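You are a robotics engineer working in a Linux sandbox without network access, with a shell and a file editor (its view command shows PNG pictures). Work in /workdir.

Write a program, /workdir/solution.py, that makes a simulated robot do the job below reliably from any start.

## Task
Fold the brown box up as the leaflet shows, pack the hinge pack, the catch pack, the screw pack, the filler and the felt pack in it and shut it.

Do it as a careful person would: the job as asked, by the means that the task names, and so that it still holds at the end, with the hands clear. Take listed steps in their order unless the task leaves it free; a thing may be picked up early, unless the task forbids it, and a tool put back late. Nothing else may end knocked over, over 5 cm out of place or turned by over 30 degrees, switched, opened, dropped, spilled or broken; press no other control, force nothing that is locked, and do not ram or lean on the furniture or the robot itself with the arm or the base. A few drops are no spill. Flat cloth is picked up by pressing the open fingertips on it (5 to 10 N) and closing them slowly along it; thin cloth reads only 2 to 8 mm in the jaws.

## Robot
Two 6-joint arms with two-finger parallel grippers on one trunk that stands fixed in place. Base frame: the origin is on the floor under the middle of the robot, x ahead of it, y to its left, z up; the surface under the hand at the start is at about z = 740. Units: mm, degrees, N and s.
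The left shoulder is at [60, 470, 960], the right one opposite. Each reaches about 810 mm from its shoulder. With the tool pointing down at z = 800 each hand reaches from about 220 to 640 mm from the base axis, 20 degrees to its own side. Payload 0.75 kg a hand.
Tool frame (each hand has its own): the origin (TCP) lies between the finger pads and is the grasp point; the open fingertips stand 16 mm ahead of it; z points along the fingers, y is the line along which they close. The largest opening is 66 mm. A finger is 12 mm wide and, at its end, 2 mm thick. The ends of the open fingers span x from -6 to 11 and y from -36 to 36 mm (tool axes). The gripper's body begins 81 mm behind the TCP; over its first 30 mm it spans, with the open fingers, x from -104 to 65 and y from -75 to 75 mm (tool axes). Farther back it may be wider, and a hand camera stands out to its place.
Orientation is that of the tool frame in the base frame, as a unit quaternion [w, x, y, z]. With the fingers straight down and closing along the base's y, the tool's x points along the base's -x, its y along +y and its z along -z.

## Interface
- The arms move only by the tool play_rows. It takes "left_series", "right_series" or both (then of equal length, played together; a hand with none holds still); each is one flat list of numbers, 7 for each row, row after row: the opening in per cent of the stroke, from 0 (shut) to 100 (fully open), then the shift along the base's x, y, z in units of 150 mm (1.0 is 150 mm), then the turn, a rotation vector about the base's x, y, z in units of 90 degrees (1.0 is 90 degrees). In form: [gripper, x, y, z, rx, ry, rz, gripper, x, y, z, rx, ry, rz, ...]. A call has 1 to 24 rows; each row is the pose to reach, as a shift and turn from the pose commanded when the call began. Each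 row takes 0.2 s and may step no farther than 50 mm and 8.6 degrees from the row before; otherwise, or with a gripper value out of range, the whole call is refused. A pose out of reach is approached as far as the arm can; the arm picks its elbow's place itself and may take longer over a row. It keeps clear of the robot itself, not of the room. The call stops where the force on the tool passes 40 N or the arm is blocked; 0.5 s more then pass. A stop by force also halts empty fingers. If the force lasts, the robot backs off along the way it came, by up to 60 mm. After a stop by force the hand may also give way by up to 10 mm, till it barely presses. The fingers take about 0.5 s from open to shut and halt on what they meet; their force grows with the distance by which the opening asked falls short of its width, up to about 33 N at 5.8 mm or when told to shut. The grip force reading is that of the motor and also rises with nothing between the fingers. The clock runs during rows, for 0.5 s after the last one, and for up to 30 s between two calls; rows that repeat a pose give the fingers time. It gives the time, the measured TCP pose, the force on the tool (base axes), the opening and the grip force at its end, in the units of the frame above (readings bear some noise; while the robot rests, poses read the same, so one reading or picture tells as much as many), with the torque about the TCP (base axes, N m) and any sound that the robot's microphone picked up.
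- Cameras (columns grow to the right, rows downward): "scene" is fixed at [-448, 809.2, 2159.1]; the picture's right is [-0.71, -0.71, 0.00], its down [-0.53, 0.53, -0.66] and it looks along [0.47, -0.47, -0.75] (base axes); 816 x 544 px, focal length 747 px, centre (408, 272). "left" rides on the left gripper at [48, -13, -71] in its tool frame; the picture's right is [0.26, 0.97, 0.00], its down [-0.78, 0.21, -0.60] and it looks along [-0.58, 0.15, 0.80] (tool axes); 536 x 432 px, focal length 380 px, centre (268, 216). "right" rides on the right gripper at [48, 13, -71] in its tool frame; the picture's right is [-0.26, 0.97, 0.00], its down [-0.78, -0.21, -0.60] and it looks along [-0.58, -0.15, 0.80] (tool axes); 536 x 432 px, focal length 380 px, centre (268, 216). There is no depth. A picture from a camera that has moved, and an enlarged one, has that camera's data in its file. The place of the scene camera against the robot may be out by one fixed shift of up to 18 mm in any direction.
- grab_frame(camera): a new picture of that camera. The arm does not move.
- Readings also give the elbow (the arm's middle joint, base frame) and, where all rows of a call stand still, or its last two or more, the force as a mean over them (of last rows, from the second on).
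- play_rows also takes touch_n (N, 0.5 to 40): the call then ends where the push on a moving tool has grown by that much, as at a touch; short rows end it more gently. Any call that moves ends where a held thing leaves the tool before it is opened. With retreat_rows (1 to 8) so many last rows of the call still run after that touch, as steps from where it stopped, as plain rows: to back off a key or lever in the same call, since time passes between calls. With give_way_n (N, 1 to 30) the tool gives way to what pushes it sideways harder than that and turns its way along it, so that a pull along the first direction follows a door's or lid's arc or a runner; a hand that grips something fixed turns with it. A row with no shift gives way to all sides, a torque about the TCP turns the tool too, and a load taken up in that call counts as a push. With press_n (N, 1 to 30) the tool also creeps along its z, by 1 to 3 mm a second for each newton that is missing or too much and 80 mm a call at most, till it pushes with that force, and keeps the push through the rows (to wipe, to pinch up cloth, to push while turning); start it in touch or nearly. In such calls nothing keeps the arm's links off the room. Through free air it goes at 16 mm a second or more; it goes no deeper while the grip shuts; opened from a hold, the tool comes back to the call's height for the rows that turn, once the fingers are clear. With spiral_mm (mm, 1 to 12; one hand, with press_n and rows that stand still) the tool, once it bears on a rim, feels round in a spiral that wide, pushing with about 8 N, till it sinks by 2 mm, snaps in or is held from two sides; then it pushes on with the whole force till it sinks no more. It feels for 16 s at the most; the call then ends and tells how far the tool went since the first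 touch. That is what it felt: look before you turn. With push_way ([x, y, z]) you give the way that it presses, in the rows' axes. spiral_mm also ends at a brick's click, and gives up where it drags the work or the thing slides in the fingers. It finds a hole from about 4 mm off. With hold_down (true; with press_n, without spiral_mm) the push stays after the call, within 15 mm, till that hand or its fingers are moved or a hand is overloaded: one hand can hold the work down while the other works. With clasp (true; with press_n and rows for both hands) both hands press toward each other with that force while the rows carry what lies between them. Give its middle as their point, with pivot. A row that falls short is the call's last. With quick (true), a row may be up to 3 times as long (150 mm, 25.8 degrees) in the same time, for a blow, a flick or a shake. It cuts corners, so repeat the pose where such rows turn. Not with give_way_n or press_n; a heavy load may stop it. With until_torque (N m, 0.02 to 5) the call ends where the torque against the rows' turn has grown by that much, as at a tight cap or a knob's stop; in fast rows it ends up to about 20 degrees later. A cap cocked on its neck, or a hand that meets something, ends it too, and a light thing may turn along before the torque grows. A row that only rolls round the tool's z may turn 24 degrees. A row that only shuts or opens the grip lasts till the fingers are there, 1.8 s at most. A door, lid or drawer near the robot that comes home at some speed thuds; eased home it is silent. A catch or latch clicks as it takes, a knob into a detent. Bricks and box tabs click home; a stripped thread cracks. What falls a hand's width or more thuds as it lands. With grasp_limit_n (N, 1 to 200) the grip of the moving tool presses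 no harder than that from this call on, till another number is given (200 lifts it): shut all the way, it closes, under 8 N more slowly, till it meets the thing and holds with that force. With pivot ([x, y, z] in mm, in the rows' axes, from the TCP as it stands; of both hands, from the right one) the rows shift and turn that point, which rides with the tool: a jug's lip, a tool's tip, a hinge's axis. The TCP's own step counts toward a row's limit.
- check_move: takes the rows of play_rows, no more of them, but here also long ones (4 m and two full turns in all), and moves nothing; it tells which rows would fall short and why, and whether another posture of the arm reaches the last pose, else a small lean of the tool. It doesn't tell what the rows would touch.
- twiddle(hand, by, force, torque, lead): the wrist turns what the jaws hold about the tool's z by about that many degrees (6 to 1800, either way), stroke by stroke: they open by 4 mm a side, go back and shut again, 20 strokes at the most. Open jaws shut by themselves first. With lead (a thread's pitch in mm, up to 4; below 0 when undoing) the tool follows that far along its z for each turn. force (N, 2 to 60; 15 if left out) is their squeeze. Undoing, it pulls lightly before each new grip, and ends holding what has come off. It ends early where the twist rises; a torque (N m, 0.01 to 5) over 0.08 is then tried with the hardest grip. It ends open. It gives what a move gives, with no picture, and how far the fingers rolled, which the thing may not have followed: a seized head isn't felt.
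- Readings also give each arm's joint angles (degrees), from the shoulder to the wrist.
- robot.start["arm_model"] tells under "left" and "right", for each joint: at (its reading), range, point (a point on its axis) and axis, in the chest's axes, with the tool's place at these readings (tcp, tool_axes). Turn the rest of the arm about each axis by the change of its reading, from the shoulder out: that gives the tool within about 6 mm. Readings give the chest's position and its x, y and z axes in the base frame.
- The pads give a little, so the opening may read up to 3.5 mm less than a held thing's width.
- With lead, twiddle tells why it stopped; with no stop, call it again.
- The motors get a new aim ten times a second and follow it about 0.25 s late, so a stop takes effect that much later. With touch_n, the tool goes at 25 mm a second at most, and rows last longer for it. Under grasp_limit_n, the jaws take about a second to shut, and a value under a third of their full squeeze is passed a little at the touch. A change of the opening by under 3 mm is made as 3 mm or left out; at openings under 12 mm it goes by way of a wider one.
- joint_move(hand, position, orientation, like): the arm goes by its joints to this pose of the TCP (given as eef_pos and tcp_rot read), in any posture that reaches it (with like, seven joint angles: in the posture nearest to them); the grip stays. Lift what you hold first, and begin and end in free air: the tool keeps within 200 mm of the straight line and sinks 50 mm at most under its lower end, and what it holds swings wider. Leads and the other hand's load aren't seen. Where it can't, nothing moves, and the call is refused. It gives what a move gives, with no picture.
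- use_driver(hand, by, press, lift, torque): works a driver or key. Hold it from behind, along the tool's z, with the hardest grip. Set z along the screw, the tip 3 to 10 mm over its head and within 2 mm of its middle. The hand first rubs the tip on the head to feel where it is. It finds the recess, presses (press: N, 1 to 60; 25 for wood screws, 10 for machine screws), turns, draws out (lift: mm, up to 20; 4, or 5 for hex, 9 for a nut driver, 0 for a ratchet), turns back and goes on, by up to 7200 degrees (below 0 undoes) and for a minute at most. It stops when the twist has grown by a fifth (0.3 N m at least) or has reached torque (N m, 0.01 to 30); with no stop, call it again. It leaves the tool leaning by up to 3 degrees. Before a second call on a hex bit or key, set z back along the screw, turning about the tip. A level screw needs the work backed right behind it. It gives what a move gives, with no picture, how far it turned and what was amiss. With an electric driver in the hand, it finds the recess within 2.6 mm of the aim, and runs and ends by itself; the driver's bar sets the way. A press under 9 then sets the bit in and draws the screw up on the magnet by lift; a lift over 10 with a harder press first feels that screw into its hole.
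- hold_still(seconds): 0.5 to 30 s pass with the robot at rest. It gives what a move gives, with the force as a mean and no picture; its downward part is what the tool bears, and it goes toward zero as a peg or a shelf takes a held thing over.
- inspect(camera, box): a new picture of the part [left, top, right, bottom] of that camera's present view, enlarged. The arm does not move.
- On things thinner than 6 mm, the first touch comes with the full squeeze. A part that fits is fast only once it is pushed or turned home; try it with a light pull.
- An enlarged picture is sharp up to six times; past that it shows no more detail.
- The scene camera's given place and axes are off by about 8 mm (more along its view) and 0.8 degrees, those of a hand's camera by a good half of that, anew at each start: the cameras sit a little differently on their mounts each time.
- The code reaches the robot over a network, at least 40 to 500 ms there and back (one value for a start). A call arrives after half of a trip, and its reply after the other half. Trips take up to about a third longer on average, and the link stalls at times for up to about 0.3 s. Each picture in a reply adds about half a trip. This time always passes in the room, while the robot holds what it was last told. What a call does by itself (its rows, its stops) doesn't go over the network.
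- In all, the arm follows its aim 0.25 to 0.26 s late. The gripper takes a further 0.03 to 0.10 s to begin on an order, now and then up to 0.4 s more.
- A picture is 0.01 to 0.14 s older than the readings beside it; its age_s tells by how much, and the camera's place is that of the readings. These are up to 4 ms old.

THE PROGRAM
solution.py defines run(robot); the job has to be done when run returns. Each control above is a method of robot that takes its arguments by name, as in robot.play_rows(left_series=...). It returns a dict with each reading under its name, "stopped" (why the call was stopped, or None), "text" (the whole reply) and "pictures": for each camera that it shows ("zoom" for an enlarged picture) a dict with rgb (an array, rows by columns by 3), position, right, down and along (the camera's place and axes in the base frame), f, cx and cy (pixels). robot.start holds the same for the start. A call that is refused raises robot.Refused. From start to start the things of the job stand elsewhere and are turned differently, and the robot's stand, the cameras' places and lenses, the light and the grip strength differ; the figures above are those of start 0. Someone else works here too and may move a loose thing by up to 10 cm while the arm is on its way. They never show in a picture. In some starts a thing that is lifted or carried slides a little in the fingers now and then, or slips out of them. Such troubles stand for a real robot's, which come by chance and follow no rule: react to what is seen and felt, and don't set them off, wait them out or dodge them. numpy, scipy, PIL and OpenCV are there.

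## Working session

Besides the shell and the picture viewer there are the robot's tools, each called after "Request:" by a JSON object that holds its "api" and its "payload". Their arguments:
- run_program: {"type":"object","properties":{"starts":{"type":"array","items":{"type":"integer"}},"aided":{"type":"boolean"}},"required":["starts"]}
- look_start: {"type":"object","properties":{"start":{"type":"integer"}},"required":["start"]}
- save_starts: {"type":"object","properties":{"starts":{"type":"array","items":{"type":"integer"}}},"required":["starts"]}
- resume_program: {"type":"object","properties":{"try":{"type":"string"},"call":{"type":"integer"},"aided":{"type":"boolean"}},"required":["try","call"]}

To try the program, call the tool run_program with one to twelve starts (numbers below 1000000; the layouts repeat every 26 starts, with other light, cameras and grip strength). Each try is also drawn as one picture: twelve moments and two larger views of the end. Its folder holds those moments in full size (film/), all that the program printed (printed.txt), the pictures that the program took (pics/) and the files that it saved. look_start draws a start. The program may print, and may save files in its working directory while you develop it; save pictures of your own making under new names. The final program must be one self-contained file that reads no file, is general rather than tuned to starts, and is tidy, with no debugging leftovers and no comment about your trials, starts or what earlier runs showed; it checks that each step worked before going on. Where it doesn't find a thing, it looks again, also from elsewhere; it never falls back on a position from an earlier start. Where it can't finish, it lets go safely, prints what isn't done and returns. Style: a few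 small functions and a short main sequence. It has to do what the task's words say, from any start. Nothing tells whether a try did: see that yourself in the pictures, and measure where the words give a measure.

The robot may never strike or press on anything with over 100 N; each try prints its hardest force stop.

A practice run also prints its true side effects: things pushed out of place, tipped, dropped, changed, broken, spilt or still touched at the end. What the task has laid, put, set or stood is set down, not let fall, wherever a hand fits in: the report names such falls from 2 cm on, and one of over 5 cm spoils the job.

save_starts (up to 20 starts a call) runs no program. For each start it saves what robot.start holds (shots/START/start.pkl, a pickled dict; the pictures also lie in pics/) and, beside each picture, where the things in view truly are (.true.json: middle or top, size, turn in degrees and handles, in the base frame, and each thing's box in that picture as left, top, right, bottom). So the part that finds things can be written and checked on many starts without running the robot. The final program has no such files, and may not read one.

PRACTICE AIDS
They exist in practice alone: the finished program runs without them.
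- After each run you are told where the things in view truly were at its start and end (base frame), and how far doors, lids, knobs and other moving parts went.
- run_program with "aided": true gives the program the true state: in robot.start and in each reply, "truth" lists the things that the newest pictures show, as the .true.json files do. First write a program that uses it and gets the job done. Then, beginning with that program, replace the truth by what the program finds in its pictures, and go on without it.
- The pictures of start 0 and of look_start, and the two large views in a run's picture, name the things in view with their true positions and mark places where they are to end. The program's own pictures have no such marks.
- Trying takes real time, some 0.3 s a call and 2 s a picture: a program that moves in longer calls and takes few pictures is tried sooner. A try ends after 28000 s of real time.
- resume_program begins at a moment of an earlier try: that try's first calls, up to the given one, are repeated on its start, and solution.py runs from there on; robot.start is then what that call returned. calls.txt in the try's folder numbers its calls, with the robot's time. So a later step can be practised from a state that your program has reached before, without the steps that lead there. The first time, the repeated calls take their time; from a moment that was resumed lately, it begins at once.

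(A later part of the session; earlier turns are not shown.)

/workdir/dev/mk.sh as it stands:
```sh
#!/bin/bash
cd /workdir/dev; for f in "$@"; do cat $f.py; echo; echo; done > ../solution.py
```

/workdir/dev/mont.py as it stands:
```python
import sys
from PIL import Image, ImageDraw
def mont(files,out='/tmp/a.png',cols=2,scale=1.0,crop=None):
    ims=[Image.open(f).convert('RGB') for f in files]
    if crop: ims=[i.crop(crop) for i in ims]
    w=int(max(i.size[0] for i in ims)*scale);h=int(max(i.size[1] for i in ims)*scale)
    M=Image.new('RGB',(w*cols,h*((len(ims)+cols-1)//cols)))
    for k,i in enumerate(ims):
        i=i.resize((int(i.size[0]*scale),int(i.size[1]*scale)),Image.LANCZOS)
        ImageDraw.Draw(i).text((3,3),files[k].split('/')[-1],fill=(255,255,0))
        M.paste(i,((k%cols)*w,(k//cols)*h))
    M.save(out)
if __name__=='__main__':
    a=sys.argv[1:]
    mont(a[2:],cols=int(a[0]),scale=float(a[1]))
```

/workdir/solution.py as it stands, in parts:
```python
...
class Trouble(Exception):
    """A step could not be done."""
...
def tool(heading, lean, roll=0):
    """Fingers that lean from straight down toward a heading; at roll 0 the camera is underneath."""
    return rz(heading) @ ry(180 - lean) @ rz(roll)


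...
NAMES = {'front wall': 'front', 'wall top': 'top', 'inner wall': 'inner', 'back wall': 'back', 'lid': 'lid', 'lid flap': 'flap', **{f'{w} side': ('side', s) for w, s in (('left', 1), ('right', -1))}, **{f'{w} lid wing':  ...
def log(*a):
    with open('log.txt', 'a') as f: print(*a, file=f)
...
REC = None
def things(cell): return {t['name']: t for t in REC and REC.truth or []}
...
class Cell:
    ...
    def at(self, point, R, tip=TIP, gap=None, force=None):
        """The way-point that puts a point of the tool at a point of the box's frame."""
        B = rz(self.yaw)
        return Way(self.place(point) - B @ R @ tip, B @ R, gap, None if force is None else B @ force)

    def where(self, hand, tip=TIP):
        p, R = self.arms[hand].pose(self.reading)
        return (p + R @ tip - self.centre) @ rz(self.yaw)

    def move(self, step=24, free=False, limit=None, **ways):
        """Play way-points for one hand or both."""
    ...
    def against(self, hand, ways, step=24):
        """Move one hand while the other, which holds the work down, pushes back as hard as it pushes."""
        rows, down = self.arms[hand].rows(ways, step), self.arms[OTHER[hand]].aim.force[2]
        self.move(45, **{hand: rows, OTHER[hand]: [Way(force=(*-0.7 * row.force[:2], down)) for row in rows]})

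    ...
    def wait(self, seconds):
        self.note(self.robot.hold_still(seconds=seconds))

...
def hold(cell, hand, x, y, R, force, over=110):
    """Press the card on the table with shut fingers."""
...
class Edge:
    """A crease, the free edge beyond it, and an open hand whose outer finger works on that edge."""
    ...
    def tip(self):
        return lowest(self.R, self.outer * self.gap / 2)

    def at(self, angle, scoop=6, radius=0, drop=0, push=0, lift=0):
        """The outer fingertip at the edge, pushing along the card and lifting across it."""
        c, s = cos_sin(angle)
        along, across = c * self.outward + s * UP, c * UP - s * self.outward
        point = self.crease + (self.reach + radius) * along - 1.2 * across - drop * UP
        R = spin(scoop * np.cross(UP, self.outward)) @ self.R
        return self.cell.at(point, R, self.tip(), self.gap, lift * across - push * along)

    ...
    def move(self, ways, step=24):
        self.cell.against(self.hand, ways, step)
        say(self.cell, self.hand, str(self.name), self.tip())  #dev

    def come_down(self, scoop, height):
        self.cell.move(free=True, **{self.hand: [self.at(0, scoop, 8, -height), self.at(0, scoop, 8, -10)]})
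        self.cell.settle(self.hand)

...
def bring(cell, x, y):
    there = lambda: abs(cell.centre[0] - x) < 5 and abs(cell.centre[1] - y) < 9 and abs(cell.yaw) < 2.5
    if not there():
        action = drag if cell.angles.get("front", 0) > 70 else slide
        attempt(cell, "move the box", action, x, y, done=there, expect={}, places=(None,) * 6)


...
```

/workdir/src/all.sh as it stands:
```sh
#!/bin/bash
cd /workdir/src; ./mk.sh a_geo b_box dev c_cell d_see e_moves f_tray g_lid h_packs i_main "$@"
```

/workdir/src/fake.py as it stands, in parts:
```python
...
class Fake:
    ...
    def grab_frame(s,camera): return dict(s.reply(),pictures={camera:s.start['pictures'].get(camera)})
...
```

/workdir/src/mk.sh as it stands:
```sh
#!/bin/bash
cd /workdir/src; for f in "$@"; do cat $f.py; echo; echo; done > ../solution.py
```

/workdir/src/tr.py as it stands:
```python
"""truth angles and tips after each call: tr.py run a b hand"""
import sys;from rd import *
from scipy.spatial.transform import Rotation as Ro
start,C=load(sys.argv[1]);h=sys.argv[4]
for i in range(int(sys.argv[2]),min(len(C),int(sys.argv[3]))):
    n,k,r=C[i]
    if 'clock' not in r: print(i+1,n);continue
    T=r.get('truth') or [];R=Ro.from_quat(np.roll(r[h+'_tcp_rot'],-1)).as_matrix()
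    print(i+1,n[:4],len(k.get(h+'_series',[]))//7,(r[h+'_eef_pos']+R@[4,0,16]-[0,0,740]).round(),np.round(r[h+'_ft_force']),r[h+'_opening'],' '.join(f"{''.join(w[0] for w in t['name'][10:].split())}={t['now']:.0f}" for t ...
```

```bash
cd /workdir/runs && for n in 12 14; do echo == $n; grep -E "LOOK|STEP|TROUBLE|slid|STOPPED|cal" 049_start$n/log.txt | cut -c1-190 | head -70; done
```

```text
== 12
cal [-1.  -0.   0.7  0.9  0.4  0.8] [1.2 0.6 2.4] [-1.6  1.2  1.4 -0.1 -0.4 -0. ]
cal [ 0.2 -0.3 -0.2  1.  -0.4  1. ] [-1.1 -0.5 -1.7] [ 2.2 -3.7 -2.3 -0.4  0.2  0.1]
79 STEP move the hinge pack aside
93 STEP move the felt pack aside
106 STEP move the screw pack aside
125 LOOK 253 0.04 [362.6 -28.1] -4.7  | true [363.0, -31.0] 175.0 t0 
125 STEP move the box
128 slid l tip [-1.6 55.   5.9] err [-2.   0.1 -0.3] F [-4.  4. 10.] op 0.0 23.6 [397.0, -15.0] 177.0 t0 
128 slid r tip [  -2.6 -226.5    6. ] err [-2.6 -1.8  0.1] F [-9. -3. 12.] op 0.0 21.3 [397.0, -15.0] 177.0 t0 
134 LOOK 273 0.04 [397.8 -11.5] -2.4  | true [398.0, -15.0] 177.0 t0 
134 STEP move the box
137 slid l tip [ 1.4 56.6  6.6] err [0.9 1.7 0.5] F [ 1. -1.  3.] op 0.0 23.1 [408.0, -7.0] 179.0 t0 
137 slid r tip [  -1.7 -225.2    5.9] err [-1.7 -0.5  0.1] F [-7. -3. 12.] op 0.0 23.4 [408.0, -7.0] 179.0 t0 
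143 LOOK 291 0.05 [407.8  -3.8] -0.4  | true [408.0, -7.0] 179.0 t0 
143 STEP fold the ('side', -1)
178 LOOK 367 0.05 [409.8  -2. ] -0.3  | true [410.0, -5.0] 179.0 t0 
178 STEP move the box
181 slid l tip [ 2.9 57.1  6.7] err [2.5 2.1 0.5] F [ 6. -2.  4.] op 0.0 22.6 [399.0, -6.0] 180.0 t0 
181 slid r tip [  -1.6 -227.4    6. ] err [-1.6 -2.7  0.2] F [5. 0. 3.] op 0.0 22.5 [399.0, -6.0] 180.0 t0 
187 LOOK 386 0.05 [398.  -3.] 0.1  | true [398.0, -6.0] 180.0 t0 
187 STEP move the box
190 slid l tip [ 1.  55.1  6.8] err [0.5 0.2 0.6] F [ 4. -1.  3.] op 0.0 22.2 [392.0, -8.0] 180.0 t0 
190 slid r tip [  -2.6 -225.8    6. ] err [-2.6 -1.1  0.2] F [4. 1. 4.] op 0.0 23.5 [392.0, -8.0] 180.0 t0 
196 LOOK 405 0.04 [392.   -5.2] 0.1  | true [392.0, -8.0] 180.0 t0 
196 STEP fold the ('side', -1)
230 LOOK 480 0.05 [393.5  -1.5] 0.2  | true [394.0, -5.0] 180.0 t0 
230 STEP move the box
233 slid l tip [-1.5 56.1 11.3] err [-1.9  1.2  5.1] F [-3.  3.  2.] op 0.0 23.0 [410.0, -5.0] -179.0 t0 
233 slid r tip [  -2.1 -221.8    6.1] err [-2.1  2.9  0.3] F [-9.  0. 13.] op 0.0 23.4 [410.0, -5.0] -179.0 t0 
239 LOOK 499 0.05 [409.8  -1.5] 1.2  | true [410.0, -5.0] -179.0 t0 
239 STEP move the box
242 slid l tip [-2.1 55.8 12. ] err [-2.5  0.9  5.8] F [-3.  2.  2.] op 0.0 23.5 [412.0, -4.0] -179.0 t0 
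242 slid r tip [  -3.7 -220.5    5.7] err [-3.7  4.2 -0.1] F [-3.  3. 14.] op 0.0 23.7 [412.0, -4.0] -179.0 t0 
248 LOOK 517 0.05 [411.5  -1.5] 1.4  | true [412.0, -5.0] -179.0 t0 
248 STEP move the box
251 slid l tip [-1.6 55.9 11.4] err [-2.1  0.9  5.2] F [-2.  2.  1.] op 0.0 22.2 [413.0, -7.0] -179.0 t0 
251 slid r tip [  -1.4 -223.1    6. ] err [-1.4  1.6  0.2] F [4. 4. 3.] op 0.0 20.4 [413.0, -7.0] -179.0 t0 
257 LOOK 537 0.05 [413.   -4.5] 1.4  | true [413.0, -8.0] -179.0 t0 
257 STEP move the box
260 slid l tip [-1.5 55.8 11. ] err [-1.9  0.9  4.8] F [-3.  2.  0.] op 0.0 23.0 [413.0, -9.0] -179.0 t0 
260 slid r tip [  -2.4 -225.5    6.1] err [-2.4 -0.8  0.3] F [5. 4. 4.] op 0.0 21.5 [413.0, -9.0] -179.0 t0 
266 LOOK 555 0.05 [412.2  -6.2] 1.3  | true [413.0, -10.0] -179.0 t0 
266 STEP move the box
269 slid l tip [-1.4 57.  11.5] err [-1.8  2.1  5.3] F [-2.  2.  1.] op 0.0 21.8 [413.0, -8.0] -179.0 t0 
269 slid r tip [  -1.  -225.     6.1] err [-1.  -0.3  0.3] F [ 2. -1.  4.] op 0.0 23.6 [413.0, -8.0] -179.0 t0 
275 LOOK 574 0.05 [413.   -4.8] 1.4  | true [413.0, -8.0] -179.0 t0 
275 STEP move the box
278 slid l tip [-1.5 56.8 11.3] err [-1.9  1.9  5.1] F [-3.  3.  1.] op 0.0 23.4 [413.0, -9.0] -179.0 t0 
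278 slid r tip [  -3.5 -225.7    6. ] err [-3.5 -1.   0.2] F [5. 3. 4.] op 0.0 23.5 [413.0, -9.0] -179.0 t0 
284 LOOK 593 0.05 [413.   -5.2] 1.4  | true [413.0, -9.0] -179.0 t0 
STOPPED could not move the box
== 14
cal [-1.5 -0.1  0.2  4.5  0.2 -1.7] [1.2 1.7 2.5] [-2.8  1.2 -0.5 -0.4 -0.2  0. ]
cal [-0.3 -0.4  0.2  0.7 -0.2 -1.5] [-1.2 -1.8 -1.8] [-1.3 -4.9  4.6  0.1 -0.1  0.1]
79 STEP move the catch pack aside
92 STEP move the screw pack aside
106 STEP move the filler aside
114 TROUBLE move the filler aside stopped in row 3 (right hand): the held thing left the tool; the commanded pose is now the measured one
118 STEP move the filler aside
133 STEP move the felt pack aside
153 LOOK 283 0.06 [422.2 117. ] -21.7  | true [422.0, 117.0] 158.0 t0 
153 STEP move the box
156 slid l tip [ 0.8 52.9  7.8] err [ 0.3 -2.1  1.7] F [2. 1. 7.] op 0.0 22.7 [420.0, 35.0] 169.0 t0 
156 slid r tip [ -11.6 -217.4    5.6] err [-11.6   7.3  -0.2] F [-8.  7. 15.] op 0.0 25.0 [420.0, 35.0] 169.0 t0 
162 LOOK 303 0.04 [419.8  33.8] -11.4  | true [420.0, 35.0] 169.0 t0 
162 STEP move the box
165 slid l tip [-2.3 54.3  8.1] err [-2.7 -0.6  1.9] F [ 2. -2.  2.] op 0.0 25.5 [423.0, 8.0] 173.0 t0 wing+=1
165 slid r tip [  -9.5 -220.3    5.9] err [-9.5  4.4  0.1] F [-6.  5. 13.] op 0.0 24.9 [423.0, 8.0] 173.0 t0 wing+=1
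171 LOOK 321 0.04 [423.2   5. ] -6.9  | true [424.0, 6.0] 173.0 t0 wing+=1
171 STEP move the box
174 slid l tip [ 3.3 57.7  7.8] err [2.9 2.8 1.7] F [ 5. -1.  4.] op 0.0 22.3 [419.0, 0.0] 175.0 t0 wing+=1
174 slid r tip [  -8.1 -222.5    5.6] err [-8.1  2.2 -0.2] F [-7.  3. 13.] op 0.0 24.2 [419.0, 0.0] 175.0 t0 wing+=1
180 LOOK 339 0.04 [418.2  -2.5] -4.6  | true [419.0, -1.0] 175.0 t0 wing+=1
180 STEP move the box
183 slid l tip [ 2.1 57.   7.9] err [1.6 2.1 1.7] F [ 5. -2.  3.] op 0.0 22.2 [418.0, -2.0] 176.0 t0 wing+=1
183 slid r tip [  -7.9 -222.9    5.3] err [-7.9  1.8 -0.5] F [-7.  1. 14.] op 0.0 25.1 [418.0, -2.0] 176.0 t0 wing+=1
189 LOOK 357 0.05 [416.8  -4.2] -4.1  | true [417.0, -3.0] 176.0 t0 wing+=1
189 STEP move the box
192 slid l tip [ 1.4 56.9  8. ] err [1.  2.  1.8] F [ 6. -1.  4.] op 0.0 25.0 [417.0, -3.0] 176.0 t0 wing+=1
192 slid r tip [  -7.7 -224.7    5.3] err [-7.7  0.  -0.5] F [-9. -2. 15.] op 0.0 21.9 [417.0, -3.0] 176.0 t0 wing+=1
198 LOOK 375 0.05 [416.  -5.] -3.9  | true [416.0, -4.0] 176.0 t0 wing+=1
198 STEP move the box
201 slid l tip [ 0.3 56.9  7.8] err [-0.2  2.   1.6] F [ 5. -1.  4.] op 0.0 25.2 [415.0, -4.0] 176.0 t0 wing+=1
201 slid r tip [  -7.5 -224.1    5.6] err [-7.5  0.6 -0.2] F [-8.  1. 14.] op 0.0 24.4 [415.0, -4.0] 176.0 t0 wing+=1
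207 LOOK 393 0.05 [414.8  -6. ] -3.4  | true [415.0, -5.0] 177.0 t0 wing+=1
STOPPED could not move the box
```

```bash
cd /workdir/runs && sed -n '/^143 STEP/,/^239 LOOK/p' 049_start12/log.txt | cut -c1-170; cat 049_start12/printed.txt | head -40; ls 049_start12 049_start12/film
```

```text
143 STEP fold the ('side', -1)
148 hold r tip [22.1 -1.2  3. ] err [ 2.1 -1.2  0. ] F [-0. -2. 23.] op 0.0 22.1 [409.0, -7.0] 179.0 t0 
153 ('side', -1) l tip [-151.9   23.4    2. ] err [ 3.1 -1.6  1.7] F [-16.   9.   8.] op 66.2 0.1 [409.0, -7.0] 179.0 t0 
154 ('side', -1) l tip [-131.1   25.1   40.5] err [ 5.7  0.1 -1.2] F [ 0.  0. -3.] op 65.9 0.0 [408.0, -7.0] 179.0 t0 
155 ('side', -1) l tip [-156.2   24.7   28.5] err [ 4.3 -0.3  0.8] F [ 2. -2. -3.] op 65.9 0.0 [408.0, -7.0] 179.0 t0 
159 hold r tip [ 20.5 -40.6   2.9] err [ 0.5 -0.6 -0.1] F [-3. -2. 24.] op 0.0 22.0 [410.0, -5.0] 179.0 t0 
160 ('side', -1) l tip [-163.8   42.4    9.5] err [-0.8 -2.6  3.2] F [-0.  0.  1.] op 65.9 0.1 [410.0, -5.0] 179.0 t0 
161 ('side', -1) l tip [-126.6   43.7   36. ] err [ 2.7 -1.3  1.7] F [ 0. -1. -1.] op 65.9 0.1 [410.0, -5.0] 179.0 t0 
162 ('side', -1) l tip [-122.1   44.4   37.5] err [ 7.2 -0.6  3.3] F [ 3. -2. -3.] op 30.0 0.0 [410.0, -5.0] 179.0 t0 
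163 ('side', -1) l tip [-61.9  50.2  18.1] err [ 0.8  5.2 -7.2] F [-3.  1.  1.] op 30.0 0.0 [410.0, -5.0] 179.0 t0 
164 ('side', -1) l tip [-60.   47.9  19.6] err [ 2.7  2.9 -5.7] F [-1.  2.  1.] op 30.0 0.0 [410.0, -5.0] 179.0 t0 
165 ('side', -1) l tip [-61.   46.   20.4] err [ 1.7  1.  -4.9] F [ 0. -0. -0.] op 30.0 0.0 [410.0, -5.0] 179.0 t0 
166 ('side', -1) l tip [-61.1  46.   20.3] err [ 1.6  1.  -5. ] F [-1. -0.  0.] op 30.0 0.1 [410.0, -5.0] 179.0 t0 
167 ('side', -1) l tip [-61.1  46.   20.2] err [ 1.6  1.  -5.1] F [-0.  0.  0.] op 30.0 0.0 [410.0, -5.0] 179.0 t0 
168 ('side', -1) l tip [-61.1  46.1  20.1] err [ 1.6  1.1 -5.2] F [-0.  0.  1.] op 30.0 0.0 [410.0, -5.0] 179.0 t0 
169 ('side', -1) l tip [-61.1  46.1  19.9] err [ 1.6  1.1 -5.4] F [ 0. -1.  2.] op 30.0 0.0 [410.0, -5.0] 179.0 t0 
170 ('side', -1) l tip [-61.1  46.1  19.9] err [ 1.6  1.1 -5.4] F [ 0. -0.  0.] op 30.0 0.0 [410.0, -5.0] 179.0 t0 
171 ('side', -1) l tip [-119.9   45.5   43.8] err [3.9 0.5 0.4] F [ 3. -3. -3.] op 30.0 0.1 [410.0, -5.0] 179.0 t0 
178 LOOK 367 0.05 [409.8  -2. ] -0.3  | true [410.0, -5.0] 179.0 t0 
178 STEP move the box
181 slid l tip [ 2.9 57.1  6.7] err [2.5 2.1 0.5] F [ 6. -2.  4.] op 0.0 22.6 [399.0, -6.0] 180.0 t0 
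181 slid r tip [  -1.6 -227.4    6. ] err [-1.6 -2.7  0.2] F [5. 0. 3.] op 0.0 22.5 [399.0, -6.0] 180.0 t0 
187 LOOK 386 0.05 [398.  -3.] 0.1  | true [398.0, -6.0] 180.0 t0 
187 STEP move the box
190 slid l tip [ 1.  55.1  6.8] err [0.5 0.2 0.6] F [ 4. -1.  3.] op 0.0 22.2 [392.0, -8.0] 180.0 t0 
190 slid r tip [  -2.6 -225.8    6. ] err [-2.6 -1.1  0.2] F [4. 1. 4.] op 0.0 23.5 [392.0, -8.0] 180.0 t0 
196 LOOK 405 0.04 [392.   -5.2] 0.1  | true [392.0, -8.0] 180.0 t0 
196 STEP fold the ('side', -1)
199 hold r tip [20.9  1.   3. ] err [ 0.9  1.  -0. ] F [-3. -4. 24.] op 0.0 23.5 [392.0, -8.0] 180.0 t0 
ODD 417.4 ["left hand out of reach, approached as far as the arm can: row 6 (row 6: the arm would meet the robot's body; short by 10.0 mm and 0.0 degrees)"]
ODD 418.5 ["left hand out of reach, approached as far as the arm can: row 1 (row 1: the arm would meet the robot's body; short by 10.0 mm and 1.0 degrees)"]
ODD 419.6 ["left hand out of reach, approached as far as the arm can: row 1 (row 1: the arm would meet the robot's body; short by 4.0 mm and 0.0 degrees)"]
ODD 420.7 ["left hand out of reach, approached as far as the arm can: row 1 (row 1: the arm would meet the robot's body; short by 3.0 mm and 0.0 degrees)"]
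204 ('side', -1) l tip [-133.6   22.3   17.6] err [21.4 -2.7 17.3] F [-2.  3.  0.] op 65.9 0.0 [392.0, -7.0] 180.0 t0 
205 ('side', -1) l tip [-125.3   18.4   64.7] err [11.5 -6.6 23. ] F [-1. -1. -2.] op 65.9 0.1 [392.0, -7.0] 180.0 t0 
206 ('side', -1) l tip [-159.4   19.8   48.2] err [ 1.1 -5.2 20.5] F [ 2. -3. -1.] op 65.9 0.0 [392.0, -7.0] 180.0 t0 
211 hold r tip [ 19.7 -40.4   2.7] err [-0.3 -0.4 -0.3] F [-5. -5. 23.] op 0.0 23.2 [393.0, -6.0] 180.0 t0 
212 ('side', -1) l tip [-157.9   38.9   23.4] err [ 5.1 -6.1 17.1] F [-1.  1.  1.] op 65.9 0.1 [393.0, -6.0] 180.0 t0 
213 ('side', -1) l tip [-122.8   36.9   59. ] err [ 6.5 -8.1 24.7] F [ 0.  0. -3.] op 65.9 0.0 [393.0, -6.0] 180.0 t0 
214 ('side', -1) l tip [-124.5   39.    57.2] err [ 4.8 -6.  23. ] F [ 3. -3. -3.] op 30.0 0.0 [393.0, -6.0] 180.0 t0 
215 ('side', -1) l tip [-57.8  43.1  33.4] err [ 4.9 -1.9  8.1] F [-2.  3.  1.] op 30.0 0.0 [393.0, -6.0] 180.0 t0 
216 ('side', -1) l tip [-55.7  44.5  31.6] err [ 7.  -0.5  6.3] F [-2.  1.  1.] op 30.0 0.1 [394.0, -5.0] 180.0 t0 
217 ('side', -1) l tip [-55.3  44.5  31.4] err [ 7.4 -0.5  6.1] F [-0.  1.  1.] op 30.0 0.0 [394.0, -5.0] 180.0 t0 
218 ('side', -1) l tip [-54.8  44.7  30.2] err [ 7.8 -0.3  4.9] F [0. 1. 1.] op 30.0 0.1 [394.0, -5.0] 180.0 t0 
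219 ('side', -1) l tip [-54.8  44.8  29.9] err [ 7.9 -0.2  4.6] F [0. 0. 2.] op 30.0 0.1 [394.0, -5.0] 180.0 t0 
220 ('side', -1) l tip [-54.7  45.   29.6] err [8.  0.  4.3] F [-2.  0.  1.] op 30.0 0.0 [394.0, -5.0] 180.0 t0 
221 ('side', -1) l tip [-54.7  45.2  29.3] err [8.  0.2 4. ] F [-0.  1.  1.] op 30.0 0.1 [394.0, -5.0] 180.0 t0 
222 ('side', -1) l tip [-54.4  45.5  29. ] err [8.3 0.5 3.7] F [0. 1. 1.] op 30.0 0.1 [394.0, -5.0] 180.0 t0 
223 ('side', -1) l tip [-122.7   39.7   62.9] err [ 1.1 -5.3 19.4] F [ 1. -2. -1.] op 30.0 0.1 [394.0, -5.0] 180.0 t0 
230 LOOK 480 0.05 [393.5  -1.5] 0.2  | true [394.0, -5.0] 180.0 t0 
230 STEP move the box
233 slid l tip [-1.5 56.1 11.3] err [-1.9  1.2  5.1] F [-3.  3.  2.] op 0.0 23.0 [410.0, -5.0] -179.0 t0 
233 slid r tip [  -2.1 -221.8    6.1] err [-2.1  2.9  0.3] F [-9.  0. 13.] op 0.0 23.4 [410.0, -5.0] -179.0 t0 
239 LOOK 499 0.05 [409.8  -1.5] 1.2  | true [410.0, -5.0] -179.0 t0 
Stopped: could not move the box. Not done: fold tray, fold lid, fill, close
049_start12:
calls.txt
film
film.png
log.txt
pics
printed.txt
rec.pkl
solution.py

049_start12/film:
00_0s.png
01_30s.png
02_57s.png
03_84s.png
04_113s.png
05_152s.png
06_204s.png
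07_253s.png
08_313s.png
09_394s.png
10_488s.png
11_602s.png
```

```bash
cd /workdir && python3 dev/mont.py 2 1 runs/049_start12/film/08_313s.png runs/049_start12/film/09_394s.png; python3 src/tr.py 2>/dev/null; cd src; python3 tr.py 049_start12 148 156 left; cat rd.py rp.py
```

```text
149 play 6 [273.   7.  20.] [1. 0. 2.] 65.9 
150 play 1 [272.  10.  16.] [-0.  0. -0.] 65.9 
151 play 1 [270.  11.  18.] [ 1. -1. -2.] 65.9 
152 play 1 [273.   9.  17.] [-1.  3.  1.] 65.9 
153 play 12 [284.   7.   9.] [-16.  10.   8.] 66.2 
154 play 16 [305.   8.  48.] [ 0.  0. -3.] 65.9 
155 play 6 [279.   8.  36.] [ 2. -2. -3.] 65.9 
156 play 9 [279.   8.  36.] [ 2. -2. -2.] 65.9 
import pickle,sys,numpy as np
np.set_printoptions(suppress=True,precision=1,linewidth=200)
def load(run):
    out=[]
    with open(f'/workdir/runs/{run}/rec.pkl','rb') as f:
        start=pickle.load(f)
        while True:
            try: out.append(pickle.load(f))
            except EOFError: break
    return start,out
if __name__=='__main__':
    start,C=load(sys.argv[1]);h=sys.argv[4]
    for i in range(int(sys.argv[2]),int(sys.argv[3])):
        n,k,r=C[i]
        if 'clock' not in r: print(i+1,n);continue
        s=np.reshape(k.get(h+'_series',[0]*7),(-1,7))
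        print(i+1,n,len(s),s[-1,1:4]*150,r['clock'],r[h+'_eef_pos'],r[h+'_ft_force'],r[h+'_torque'],r[h+'_joint angles'])
"""replays a recorded run offline with a chattier say()"""
import sys,os,pickle,numpy as np
sys.path.insert(0,'/workdir/src')
from rd import load
run=sys.argv[1];start,C=load(run);lo,hi=int(sys.argv[2]),int(sys.argv[3])
g={};exec(compile(open(f'/workdir/runs/{run}/solution.py').read(),'s','exec'),g)
class R:
    Refused=Exception
    def __init__(s): s.start=start;s.i=0;s.truth=start.get('truth')
    def __getattr__(s,n):
        def call(**k):
            if s.i>=hi: sys.exit()
            s.i+=1;r=C[s.i-1][2];s.truth=r.get('truth') or s.truth;return r
        return call
robot=R();g['Rec']=lambda *a:robot;g['log']=lambda *a:None
order=g['Arm'].order
def o(s,w): r=order(s,w);s.told=r[2];return r
g['Arm'].order=o;note=g['Cell'].note
np.set_printoptions(suppress=True,precision=2,linewidth=220)
def n(c,r):
    note(c,r)
    if robot.i>=lo:
        for h in sys.argv[4:]:
            A=c.arms[h];q=A.joints(r);sag,play=g['sag_and_play'](h,q)
            print(robot.i,h[0],'err',(A.pose(r)[0]-A.aim.p).round(1),'ff',A.aim.force.round(),'F',np.round(r[h+'_ft_force']),'T',r[h+'_torque'],'\n     strain',A.told+A.offset+sag-q,'qerr',q-A.q,'drift',A.drift.round(1),'trim',np.where(A.drift>0,A.trim[1],A.trim[0]))
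g['Cell'].note=n;os.chdir('/tmp');g['run'](robot)
```

View /tmp/a.png

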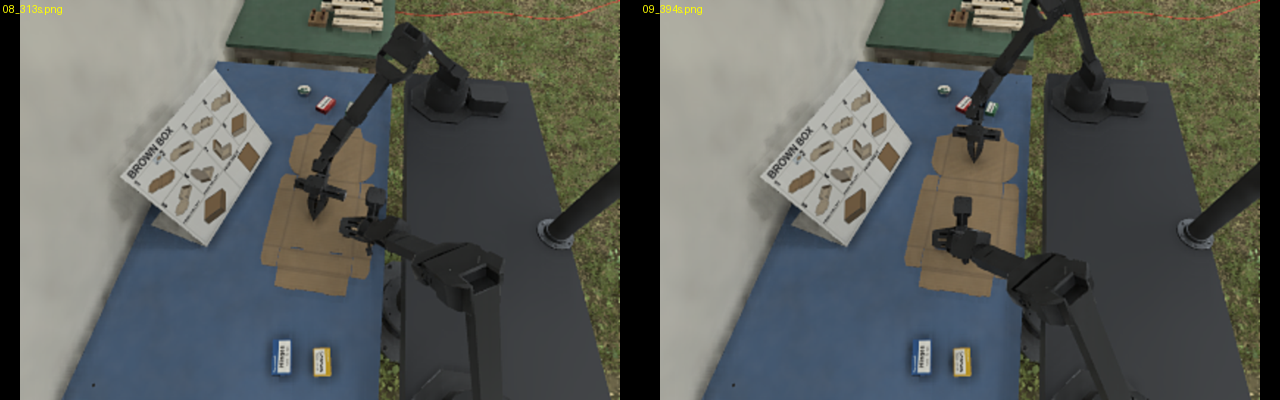

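```bash
cd /workdir/runs && for n in 0 1; do echo == $n; grep -E "cal" 049_start$n/log.txt;  grep -A4 -E "hold" 049_start$n/log.txt | grep -E "hold|^[0-9]+ (\('side|\('wing|front l|flap)" | cut -c1-200 | awk '{print}' | head -80; done
```

```text
== 0
cal [ 0.1 -0.1  0.  -1.1  0.2  2.2] [-0.2  0.9  0.5] [-3.3 -3.9  1.8 -0.3 -0.2  0. ]
cal [-0.1 -0.4  0.1  1.3 -0.9  0.6] [ 0.2 -0.9 -1.8] [-0.2  0.6 10.5 -0.  -0.1  0. ]
cal [-0.1 -0.4  0.   1.3 -0.9  0.5] [ 0.2  0.8 -1.9] [-0.2 -0.5 10.2  0.  -0.1 -0. ]
cal [ 0.  -0.1  0.  -1.1  0.2  2.1] [-0.2 -0.8  0.8] [-3.9  3.3  2.   0.1 -0.1 -0. ]
225 hold r tip [20.   1.1  3. ] err [ 0.   1.1 -0. ] F [-3. -4. 29.] op 0.0 25.5 [410.0, -1.0] 1.0 t0 
230 ('side', -1) l tip [-151.8   25.2   -0.6] err [ 3.2  0.2 -0.9] F [-15.   5.   1.] op 66.1 0.7 [411.0, 0.0] 1.0 t0 
231 ('side', -1) l tip [-138.    25.2   36.5] err [-1.2  0.2 -5.2] F [-6. -2. -5.] op 65.9 1.6 [411.0, 0.0] 1.0 t0 side+=45
232 ('side', -1) l tip [-160.    26.9   28.1] err [0.4 1.9 0.4] F [ 3. -3. -2.] op 65.7 0.0 [411.0, 0.0] 1.0 t0 side+=18
238 hold r tip [ 19.5 -38.4   3.2] err [-0.5  1.6  0.2] F [ 1. -0. 18.] op 0.0 25.6 [411.0, -1.0] 1.0 t0 side+=18
239 ('side', -1) l tip [-162.6   45.8    5.8] err [ 0.4  0.8 -0.5] F [-2.  2.  2.] op 65.7 0.1 [411.0, -1.0] 1.0 t0 side+=18
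240 ('side', -1) l tip [-135.1   45.2   31.3] err [-5.8  0.2 -3. ] F [-7.  2. -2.] op 65.9 1.5 [411.0, -1.0] 1.0 t0 side+=48
241 ('side', -1) l tip [-130.5   44.4   34. ] err [-1.2 -0.6 -0.2] F [-0. -5. -4.] op 30.4 1.6 [412.0, 0.0] 1.0 t0 side+=53
242 ('side', -1) l tip [-62.9  43.5  28.8] err [-0.2 -1.5  3.5] F [-11.   9.  16.] op 31.0 2.7 [412.0, 0.0] 1.0 t0 side+=143 ear++=-14 ear+-=-14
272 hold l tip [ -3.6 -19.2   2.8] err [ 1.4  0.8 -0.2] F [-1.  2. 24.] op 0.0 22.9 [408.0, 1.0] 1.0 t0 side+=90 ear+-=-25 ear++=-25
277 ('side', 1) r tip [153.1 -54.2   1.7] err [-1.9 -4.2  1.4] F [17.  0. -2.] op 66.1 0.3 [408.0, 2.0] 1.0 t0 side-=1 side+=90 ear+-=-25 ear++=-25
278 ('side', 1) r tip [124.3 -45.8  34.5] err [-12.5   4.2  -7.2] F [ 4.  3. -3.] op 65.9 0.1 [407.0, 3.0] 1.0 t0 side-=14 side+=90 ear+-=-25 ear++=-25
279 ('side', 1) r tip [158.5 -50.   26.7] err [-2. -0. -1.] F [-6. -3.  1.] op 65.9 0.2 [407.0, 3.0] 1.0 t0 side-=14 side+=90 ear+-=-25 ear++=-25
284 hold l tip [-18.2  40.2   2.7] err [ 1.8  0.2 -0.3] F [-3.  4. 19.] op 0.0 22.1 [407.0, 3.0] 1.0 t0 side-=14 side+=90 ear++=-25
285 ('side', 1) r tip [160.2 -47.5   3.1] err [-2.8 -2.5 -3.2] F [0. 1. 1.] op 65.9 0.0 [407.0, 3.0] 1.0 t0 side-=14 side+=90 ear++=-25
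286 ('side', 1) r tip [131.4 -49.   33. ] err [ 2.1 -4.  -1.2] F [10.  3. -3.] op 65.9 0.1 [406.0, 4.0] 2.0 t0 side-=51 side+=90 ear++=-25
287 ('side', 1) r tip [129.7 -47.4  33.8] err [ 0.4 -2.4 -0.4] F [-3. -4.  0.] op 30.2 1.6 [406.0, 4.0] 2.0 t0 side-=53 side+=90 ear++=-25
288 ('side', 1) r tip [ 65.  -46.   29.7] err [ 2.3 -1.   4.4] F [ 8.  2. 15.] op 30.6 1.4 [406.0, 4.0] 2.0 t0 side-=141 ear--=-11 side+=90 ear++=-25 ear-+=-11
376 hold r tip [  1.3 -42.8   3.3] err [1.3 2.2 0.3] F [-0. -4. 21.] op 0.0 26.0 [401.0, 2.0] 2.0 t0 ear--=87 ear+-=85 side+=90 side-=90 ear-+=90
381 front l tip [ -1.6 213.6   0.7] err [-1.6  1.1  0.4] F [-8. 20.  2.] op 66.1 1.2 [402.0, 2.0] 2.0 t0 ear--=87 ear+-=85 ear++=85 ear-+=90 side+=90
383 front l tip [ -0.1 125.8  95.6] err [-0.1 -0.4  6.5] F [-3.  3.  1.] op 65.7 0.2 [403.0, 3.0] 2.0 t0 inner=11 top=50 ear--=87 ear+-=85 front=45 side-=90 side+=89 ear-+=90
384 front l tip [ -0.7 219.5  35. ] err [-0.7 -1.2  2.8] F [ 0. -0.  1.] op 65.7 0.1 [403.0, 3.0] 2.0 t0 inner=1 top=25 ear--=87 ear+-=85 front=14 side-=90 side+=89 ear++=85
== 1
cal [ 0.8  0.4 -0.2 -4.9 -1.2  0.7] [-1.  -2.3  1.7] [ 1.2 -1.2 -4.8  0.2  0.1  0. ]
cal [-0.2  0.1 -0.5  1.7 -2.  -3.6] [1.  2.3 0.2] [-0.5 -3.6  7.  -0.4 -0.3 -0. ]
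182 hold r tip [20.1 -0.2  3.2] err [ 0.1 -0.2  0.2] F [-3. -5. 27.] op 0.0 25.5 [404.0, -8.0] 178.0 t0 
187 ('side', -1) l tip [-151.1   27.8   -1.8] err [ 3.9  2.8 -2.1] F [-14.   7.   7.] op 65.9 0.0 [404.0, -8.0] 178.0 t0 
188 ('side', -1) l tip [-140.    28.6   32.4] err [-3.2  3.6 -9.4] F [-5. -1. -6.] op 65.9 0.5 [404.0, -8.0] 178.0 t0 side-=40
189 ('side', -1) l tip [-158.    25.4   27.6] err [ 2.4  0.4 -0.1] F [ 3. -4. -2.] op 65.9 0.0 [404.0, -8.0] 178.0 t0 side-=16
194 hold r tip [ 20.9 -39.2   3.1] err [0.9 0.8 0.1] F [-4. -3. 22.] op 0.0 26.5 [405.0, -7.0] 178.0 t0 side-=16
195 ('side', -1) l tip [-162.5   45.3    5.8] err [ 0.5  0.3 -0.5] F [ 0. -0.  2.] op 65.9 0.1 [405.0, -7.0] 178.0 t0 side-=16
196 ('side', -1) l tip [-138.9   46.9   28.4] err [-9.6  1.9 -5.8] F [-8.  2. -4.] op 65.9 0.4 [406.0, -6.0] 178.0 t0 side-=38
197 ('side', -1) l tip [-127.9   44.6   33.6] err [ 1.4 -0.4 -0.7] F [-0. -3. -4.] op 30.2 0.9 [410.0, -8.0] 177.0 t0 side-=49
198 ('side', -1) l tip [-66.3  45.5  26.6] err [-3.6  0.5  1.3] F [-8.  6. 15.] op 30.9 2.8 [410.0, -8.0] 177.0 t0 side-=140 ear-+=-8 ear--=-8
235 hold l tip [ -5.2 -19.3   3.7] err [-0.2  0.7  0.7] F [-2.  1. 27.] op 0.0 24.8 [405.0, -11.0] 178.0 t0 side-=87 ear--=-13 ear-+=-13
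240 ('side', 1) r tip [154.8 -50.9   1.9] err [-0.2 -0.9  1.6] F [20.  2. -3.] op 66.1 0.2 [405.0, -11.0] 178.0 t0 side+=2 side-=87 ear--=-13 ear-+=-13
241 ('side', 1) r tip [136.4 -52.   40.9] err [-0.5 -2.  -0.8] F [12.  3. -2.] op 65.9 0.5 [405.0, -11.0] 178.0 t0 side+=50 side-=87 ear--=-13 ear-+=-13
242 ('side', 1) r tip [160.8 -49.6  28.9] err [0.3 0.4 1.2] F [-6. -3.  0.] op 65.9 0.2 [405.0, -11.0] 178.0 t0 side+=22 side-=87 ear--=-13 ear-+=-13
245 hold l tip [-18.2  39.8   3.8] err [ 1.8 -0.2  0.8] F [ 1. -2. 20.] op 0.0 24.5 [405.0, -12.0] 178.0 t0 side+=22 side-=87 ear-+=-13
246 ('side', 1) r tip [158.8 -45.3   3.7] err [-4.2 -0.3 -2.6] F [-5. -2.  2.] op 65.9 0.1 [405.0, -12.0] 178.0 t0 side+=22 side-=87 ear-+=-13
247 ('side', 1) r tip [128.4 -43.5  34.7] err [-0.9  1.5  0.5] F [10.  5. -4.] op 65.9 0.3 [405.0, -12.0] 178.0 t0 side+=60 side-=87 ear-+=-13
248 ('side', 1) r tip [128.4 -44.   36.1] err [-0.9  1.   1.9] F [-3. -2. -0.] op 30.2 1.3 [405.0, -12.0] 178.0 t0 side+=60 side-=87 ear-+=-13
249 ('side', 1) r tip [ 67.8 -46.4  30.1] err [ 5.1 -1.4  4.8] F [ 8. -0. 15.] op 30.2 1.5 [405.0, -12.0] 178.0 t0 side+=142 ear+-=-12 side-=87 ear-+=-13 ear++=-12
337 hold r tip [  1.4 -46.2   3.3] err [ 1.4 -1.2  0.3] F [-3. -3. 23.] op 0.0 24.8 [402.0, -12.0] 177.0 t0 ear+-=86 ear--=85 side+=89 side-=88 ear++=86
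340 front l tip [ -0.7 211.5   1.5] err [-0.7 -1.   1.2] F [-5. 15.  8.] op 66.1 0.0 [402.0, -12.0] 177.0 t0 ear+-=86 ear--=85 ear++=86 ear-+=83 side+=89
342 front l tip [ -0.2 127.4  91.3] err [-0.2  1.2  2.2] F [-2.  3.  1.] op 65.9 0.1 [403.0, -12.0] 177.0 t0 inner=6 top=7 ear+-=86 ear--=85 front=70 side+=89 side-=86 ear++=88
343 front l tip [ -0.7 220.5  30.7] err [-0.7 -0.1 -1.5] F [ 0. -1.  1.] op 65.9 0.0 [403.0, -12.0] 177.0 t0 inner=1 top=1 ear+-=86 ear--=85 front=32 side+=89 side-=86 ear++=86
417 hold l tip [  0.8 -25.9   3.7] err [ 0.8 -0.9  0.7] F [-1.  0. 20.] op 0.0 23.3 [399.0, 7.0] 179.0 t0 flap=15 side-=90 ear--=85 side+=90 back=6 ear+-=85 inner=93 front=90 top=86
441 hold r tip [   1.3 -190.3    4. ] err [ 1.3 -0.3  1. ] F [ 1.  2. 13.] op 0.0 19.0 [398.0, 5.0] 179.0 t0 side-=90 ear--=85 side+=90 ear+-=86 inner=93 front=90 top=86
466 hold l tip [  26.4 -234.9    3.8] err [1.4 0.1 0.8] F [-5.  3. 24.] op 0.0 24.3 [386.0, 139.0] 179.0 t0 ear+-=86 ear--=85 side+=90 side-=90
469 ('wing', -1) r tip [-140.3 -263.4    0.5] err [ 1.7 -1.4  0.2] F [-20.  -7.   5.] op 66.1 0.5 [387.0, 139.0] 179.0 t0 ear+-=86 ear--=85 side+=90 side-=90
470 ('wing', -1) r tip [-119.7 -264.2   34.8] err [ 7.2 -2.2 -0.4] F [-1. -0. -2.] op 65.9 0.1 [387.0, 139.0] 179.0 t0 wing-=5 ear+-=86 ear--=85 side+=90 side-=90
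471 ('wing', -1) r tip [-148.9 -263.2   23.8] err [-0.6 -1.2 -0.3] F [ 2.  3. -2.] op 65.9 0.1 [387.0, 139.0] 179.0 t0 wing-=5 ear+-=86 ear--=85 side+=90 side-=90
472 ('wing', -1) r tip [-151.6 -263.5    7.5] err [-1.6 -1.5  1.2] F [-1. -1.  1.] op 65.9 0.0 [387.0, 139.0] 179.0 t0 wing-=5 ear+-=86 ear--=85 side+=90 side-=90
504 hold l tip [  24.4 -235.8    3.8] err [-0.6 -0.8  0.8] F [-1.  1. 24.] op 0.0 25.8 [379.0, 139.0] 179.0 t0 wing-=5 ear+-=86 ear--=85 side+=90 side-=90
509 ('wing', -1) r tip [-148.1 -264.8   16.1] err [-6.1 -2.8 15.8] F [-1. -2.  2.] op 65.9 0.1 [379.0, 139.0] 179.0 t0 wing-=5 ear+-=86 ear--=85 side+=90 side-=90
550 hold l tip [  32.  -234.1    3.8] err [7.  0.9 0.8] F [ 6. -6. 20.] op 0.0 23.5 [404.0, 137.0] 179.0 t1 back=1 ear+-=86 flap=1 wing-=5 ear--=85 side+=90 side-=90
555 ('wing', -1) r tip [-135.5 -258.3   49.8] err [ 6.5  3.7 49.5] F [-1. -1.  0.] op 65.9 0.0 [401.0, 138.0] 179.0 t0 wing-=5 ear+-=86 flap=1 ear--=85 side+=90 side-=90
556 ('wing', -1) r tip [-130.4 -254.3   91. ] err [-3.5  7.7 55.8] F [-1. -1. -3.] op 65.9 0.1 [400.0, 138.0] 179.0 t0 wing-=5 ear+-=86 flap=1 ear--=85 side+=90 side-=90
557 ('wing', -1) r tip [-166.9 -255.7   75.3] err [-18.6   6.3  51.2] F [ 3.  3. -1.] op 65.9 0.1 [400.0, 138.0] 179.0 t0 wing-=5 ear+-=86 flap=1 ear--=85 side+=90 side-=90
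558 ('wing', -1) r tip [-160.8 -257.2   54.2] err [-10.8   4.8  47.9] F [-1. -2.  2.] op 65.9 0.1 [400.0, 138.0] 179.0 t0 wing-=5 ear+-=86 flap=1 ear--=85 side+=90 side-=90
```

```bash
cd /workdir/src
cat > t6.py <<'E'
RESUME = ('049_start12', 143)
def fine(cell, e, tag):
    A = cell.arms[e.hand]; t = cell.where(e.hand, e.tip()); T = things(cell)
    a = [v['now'] for n, v in T.items() if NAMES.get(n[10:]) == e.name]
    a = a[0] if a else np.nan
    log(REC.i, tag, 'tip', t.round(2), 'F', np.round(cell.reading[e.hand + '_ft_force']), 'op', cell.reading[e.hand + '_opening'], 'ang', a, 'tip-edge %.2f' % (t[2] - e.reach * np.sin(np.radians(a))), T['brown box']['centre'])
def fold_tray(cell):
    bring(cell, 407, -5)
    R, holder = tool(-90, 28), tool(80, 42)
    e = Edge(cell, 'left', ('side', -1), 25, 53.5, R)
    cell.move(left=[e.at(0, 6, 8, -120)], right=[cell.at((20, 0, 130), holder)])
    hold(cell, 'right', 20, 0, holder, 30)
    mv = lambda ways, step=4: cell.against('left', ways, step)
    for i, (scoop, d, d2, N) in enumerate([(6, 2, 0, 22), (6, 4, 4, 22), (6, 4, 4, 30), (0, 4, 4, 22), (12, 4, 4, 22), (6, 7, 7, 28), (-6, 4, 4, 26)]):
        log('--', scoop, d, d2, N)
        e.come_down(scoop, 90 if i == 0 else 25); fine(cell, e, 'above')
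        mv([e.at(0, scoop, 7, lift=-d)]); fine(cell, e, 'table')
        mv([e.at(0, scoop, push=2, lift=-d)]); fine(cell, e, 'edge')
        if i == 0: cell.robot.grab_frame(camera='left')
        mv([e.at(0, scoop, push=N, lift=-d2)]); fine(cell, e, 'push')
        if i == 0: cell.robot.grab_frame(camera='left')
        mv([e.at(0, scoop, push=N)]); fine(cell, e, 'zero')
        mv([e.at(4, scoop, push=N, lift=2)]); fine(cell, e, 'up4')
        if i == 0: cell.robot.grab_frame(camera='left')
        mv([e.at(6, scoop, push=N, lift=3)]); fine(cell, e, 'up6')
        cell.wait(2); fine(cell, e, 'wait')
        mv([e.at(0, scoop, push=N), e.at(0, scoop, 8, -3)]); fine(cell, e, 'off')
    raise Trouble('end')
E
./all.sh t6; tail -3 ../solution.py
```

```text
    raise Trouble('end')
```

Request:
{"api": "resume_program", "payload": {"try": "049_start12", "call": 143, "aided": true}}

```text
start 12: the program ran to its end; ended at 456 s after 96 calls; force stops 0; side effects: none; picture: runs/050_start12/film.png
truly, at the start (base frame, mm): brown box middle [363.0, -31.0, 741.0], turned 175.0 degrees; hinge pack middle [290.0, 309.0, 750.0], turned 56.0 degrees; brown box inside top [363.0, -33.0, 743.0], turned 175.0 degrees; catch pack middle [458.0, -492.0, 750.0], turned 64.0 degrees; screw pack middle [575.0, 332.0, 750.0], turned -131.0 degrees; filler middle [549.0, -555.0, 750.0], turned -7.0 degrees; felt pack middle [540.0, -446.0, 749.0], turned -6.0 degrees; brown box front wall middle [375.0, 96.0, 741.0], turned to -0.0 degrees (shut 90.0, open 0.0); brown box wall top middle [378.0, 126.0, 741.0], turned to -0.0 degrees (shut 90.0, open 0.0); brown box right side middle [236.0, -19.0, 741.0], turned to 0.0 degrees (shut 90.0, open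 0.0); brown box inner wall middle [380.0, 155.0, 741.0], turned to 0.0 degrees (shut 90.0, open 0.0); brown box right front ear middle [248.0, 108.0, 741.0], turned to -0.0 degrees (shut 90.0, open 0.0); brown box lid middle [340.0, -281.0, 741.0], turned to 0.0 degrees (shut 90.0, open 0.0); brown box left side middle [491.0, -43.0, 741.0], turned to 0.0 degrees (shut 90.0, open 0.0); brown box back wall middle [351.0, -159.0, 741.0], turned to -0.0 degrees (shut 90.0, open 0.0); brown box left front ear middle [502.0, 84.0, 741.0], turned to -0.0 degrees (shut 90.0, open 0.0)
truly, at the end (base frame, mm): brown box middle [410.0, -9.0, 741.0], turned 180.0 degrees; hinge pack middle [452.0, 377.0, 750.0], turned -81.0 degrees; brown box inside top [410.0, -10.0, 743.0], turned 180.0 degrees; catch pack middle [458.0, -492.0, 750.0], turned 64.0 degrees; screw pack middle [356.0, 375.0, 750.0], turned 99.0 degrees; filler middle [549.0, -555.0, 750.0], turned -7.0 degrees; felt pack middle [361.0, -484.0, 749.0], turned 79.0 degrees; brown box lid flap middle [408.0, -379.0, 742.0], turned to 0.1 degrees (shut 90.0, open 0.0); brown box lid middle [409.0, -260.0, 742.0], turned to -0.0 degrees (shut 90.0, open 0.0); brown box right lid wing middle [291.0, -263.0, 742.0], turned to 0.2 degrees (shut 90.0, open 0.0); brown box left lid wing middle [527.0, -264.0, 742.0], turned to 0.2 degrees (shut 90.0, open 0.0); brown box inner wall middle [411.0, 179.0, 742.0], turned to -0.0 degrees (shut 90.0, open 0.0); brown box wall top middle [411.0, 149.0, 742.0], turned to -0.0 degrees (shut 90.0, open 0.0); brown box back wall middle [410.0, -137.0, 742.0], turned to 0.0 degrees (shut 90.0, open 0.0); brown box front wall middle [411.0, 120.0, 742.0], turned to 0.0 degrees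 (shut 90.0, open 0.0); brown box right back ear middle [282.0, -136.0, 742.0], turned to 0.0 degrees (shut 90.0, open 0.0)
truly, parts that move: brown box front wall turns from 90 (shut) to 0 (open) degrees: -0 at the start, -0 to 0.1 on the way, 0 at the end; brown box wall top turns from 90 (shut) to 0 (open) degrees: -0 at the start, -0 to -0 on the way, -0 at the end; brown box right side turns from 90 (shut) to 0 (open) degrees: 0 at the start, 0 to 5.4 on the way, 1.2 at the end; brown box inner wall turns from 90 (shut) to 0 (open) degrees: 0 at the start, 0 to 0 on the way, -0 at the end; brown box right front ear turns from 90 (shut) to 0 (open) degrees: -0 at the start, -0 to -0 on the way, 0 at the end; brown box lid turns from 90 (shut) to 0 (open) degrees: 0 at the start, 0 to 0 on the way, -0 at the end; brown box left side turns from 90 (shut) to 0 (open) degrees: 0 at the start, 0 to 0.2 on the way, 0.2 at the end; brown box back wall turns from 90 (shut) to 0 (open) degrees: -0 at the start, -0 to 0.1 on the way, 0 at the end
Stopped: end. Not done: fold tray, fold lid, fill, close
```

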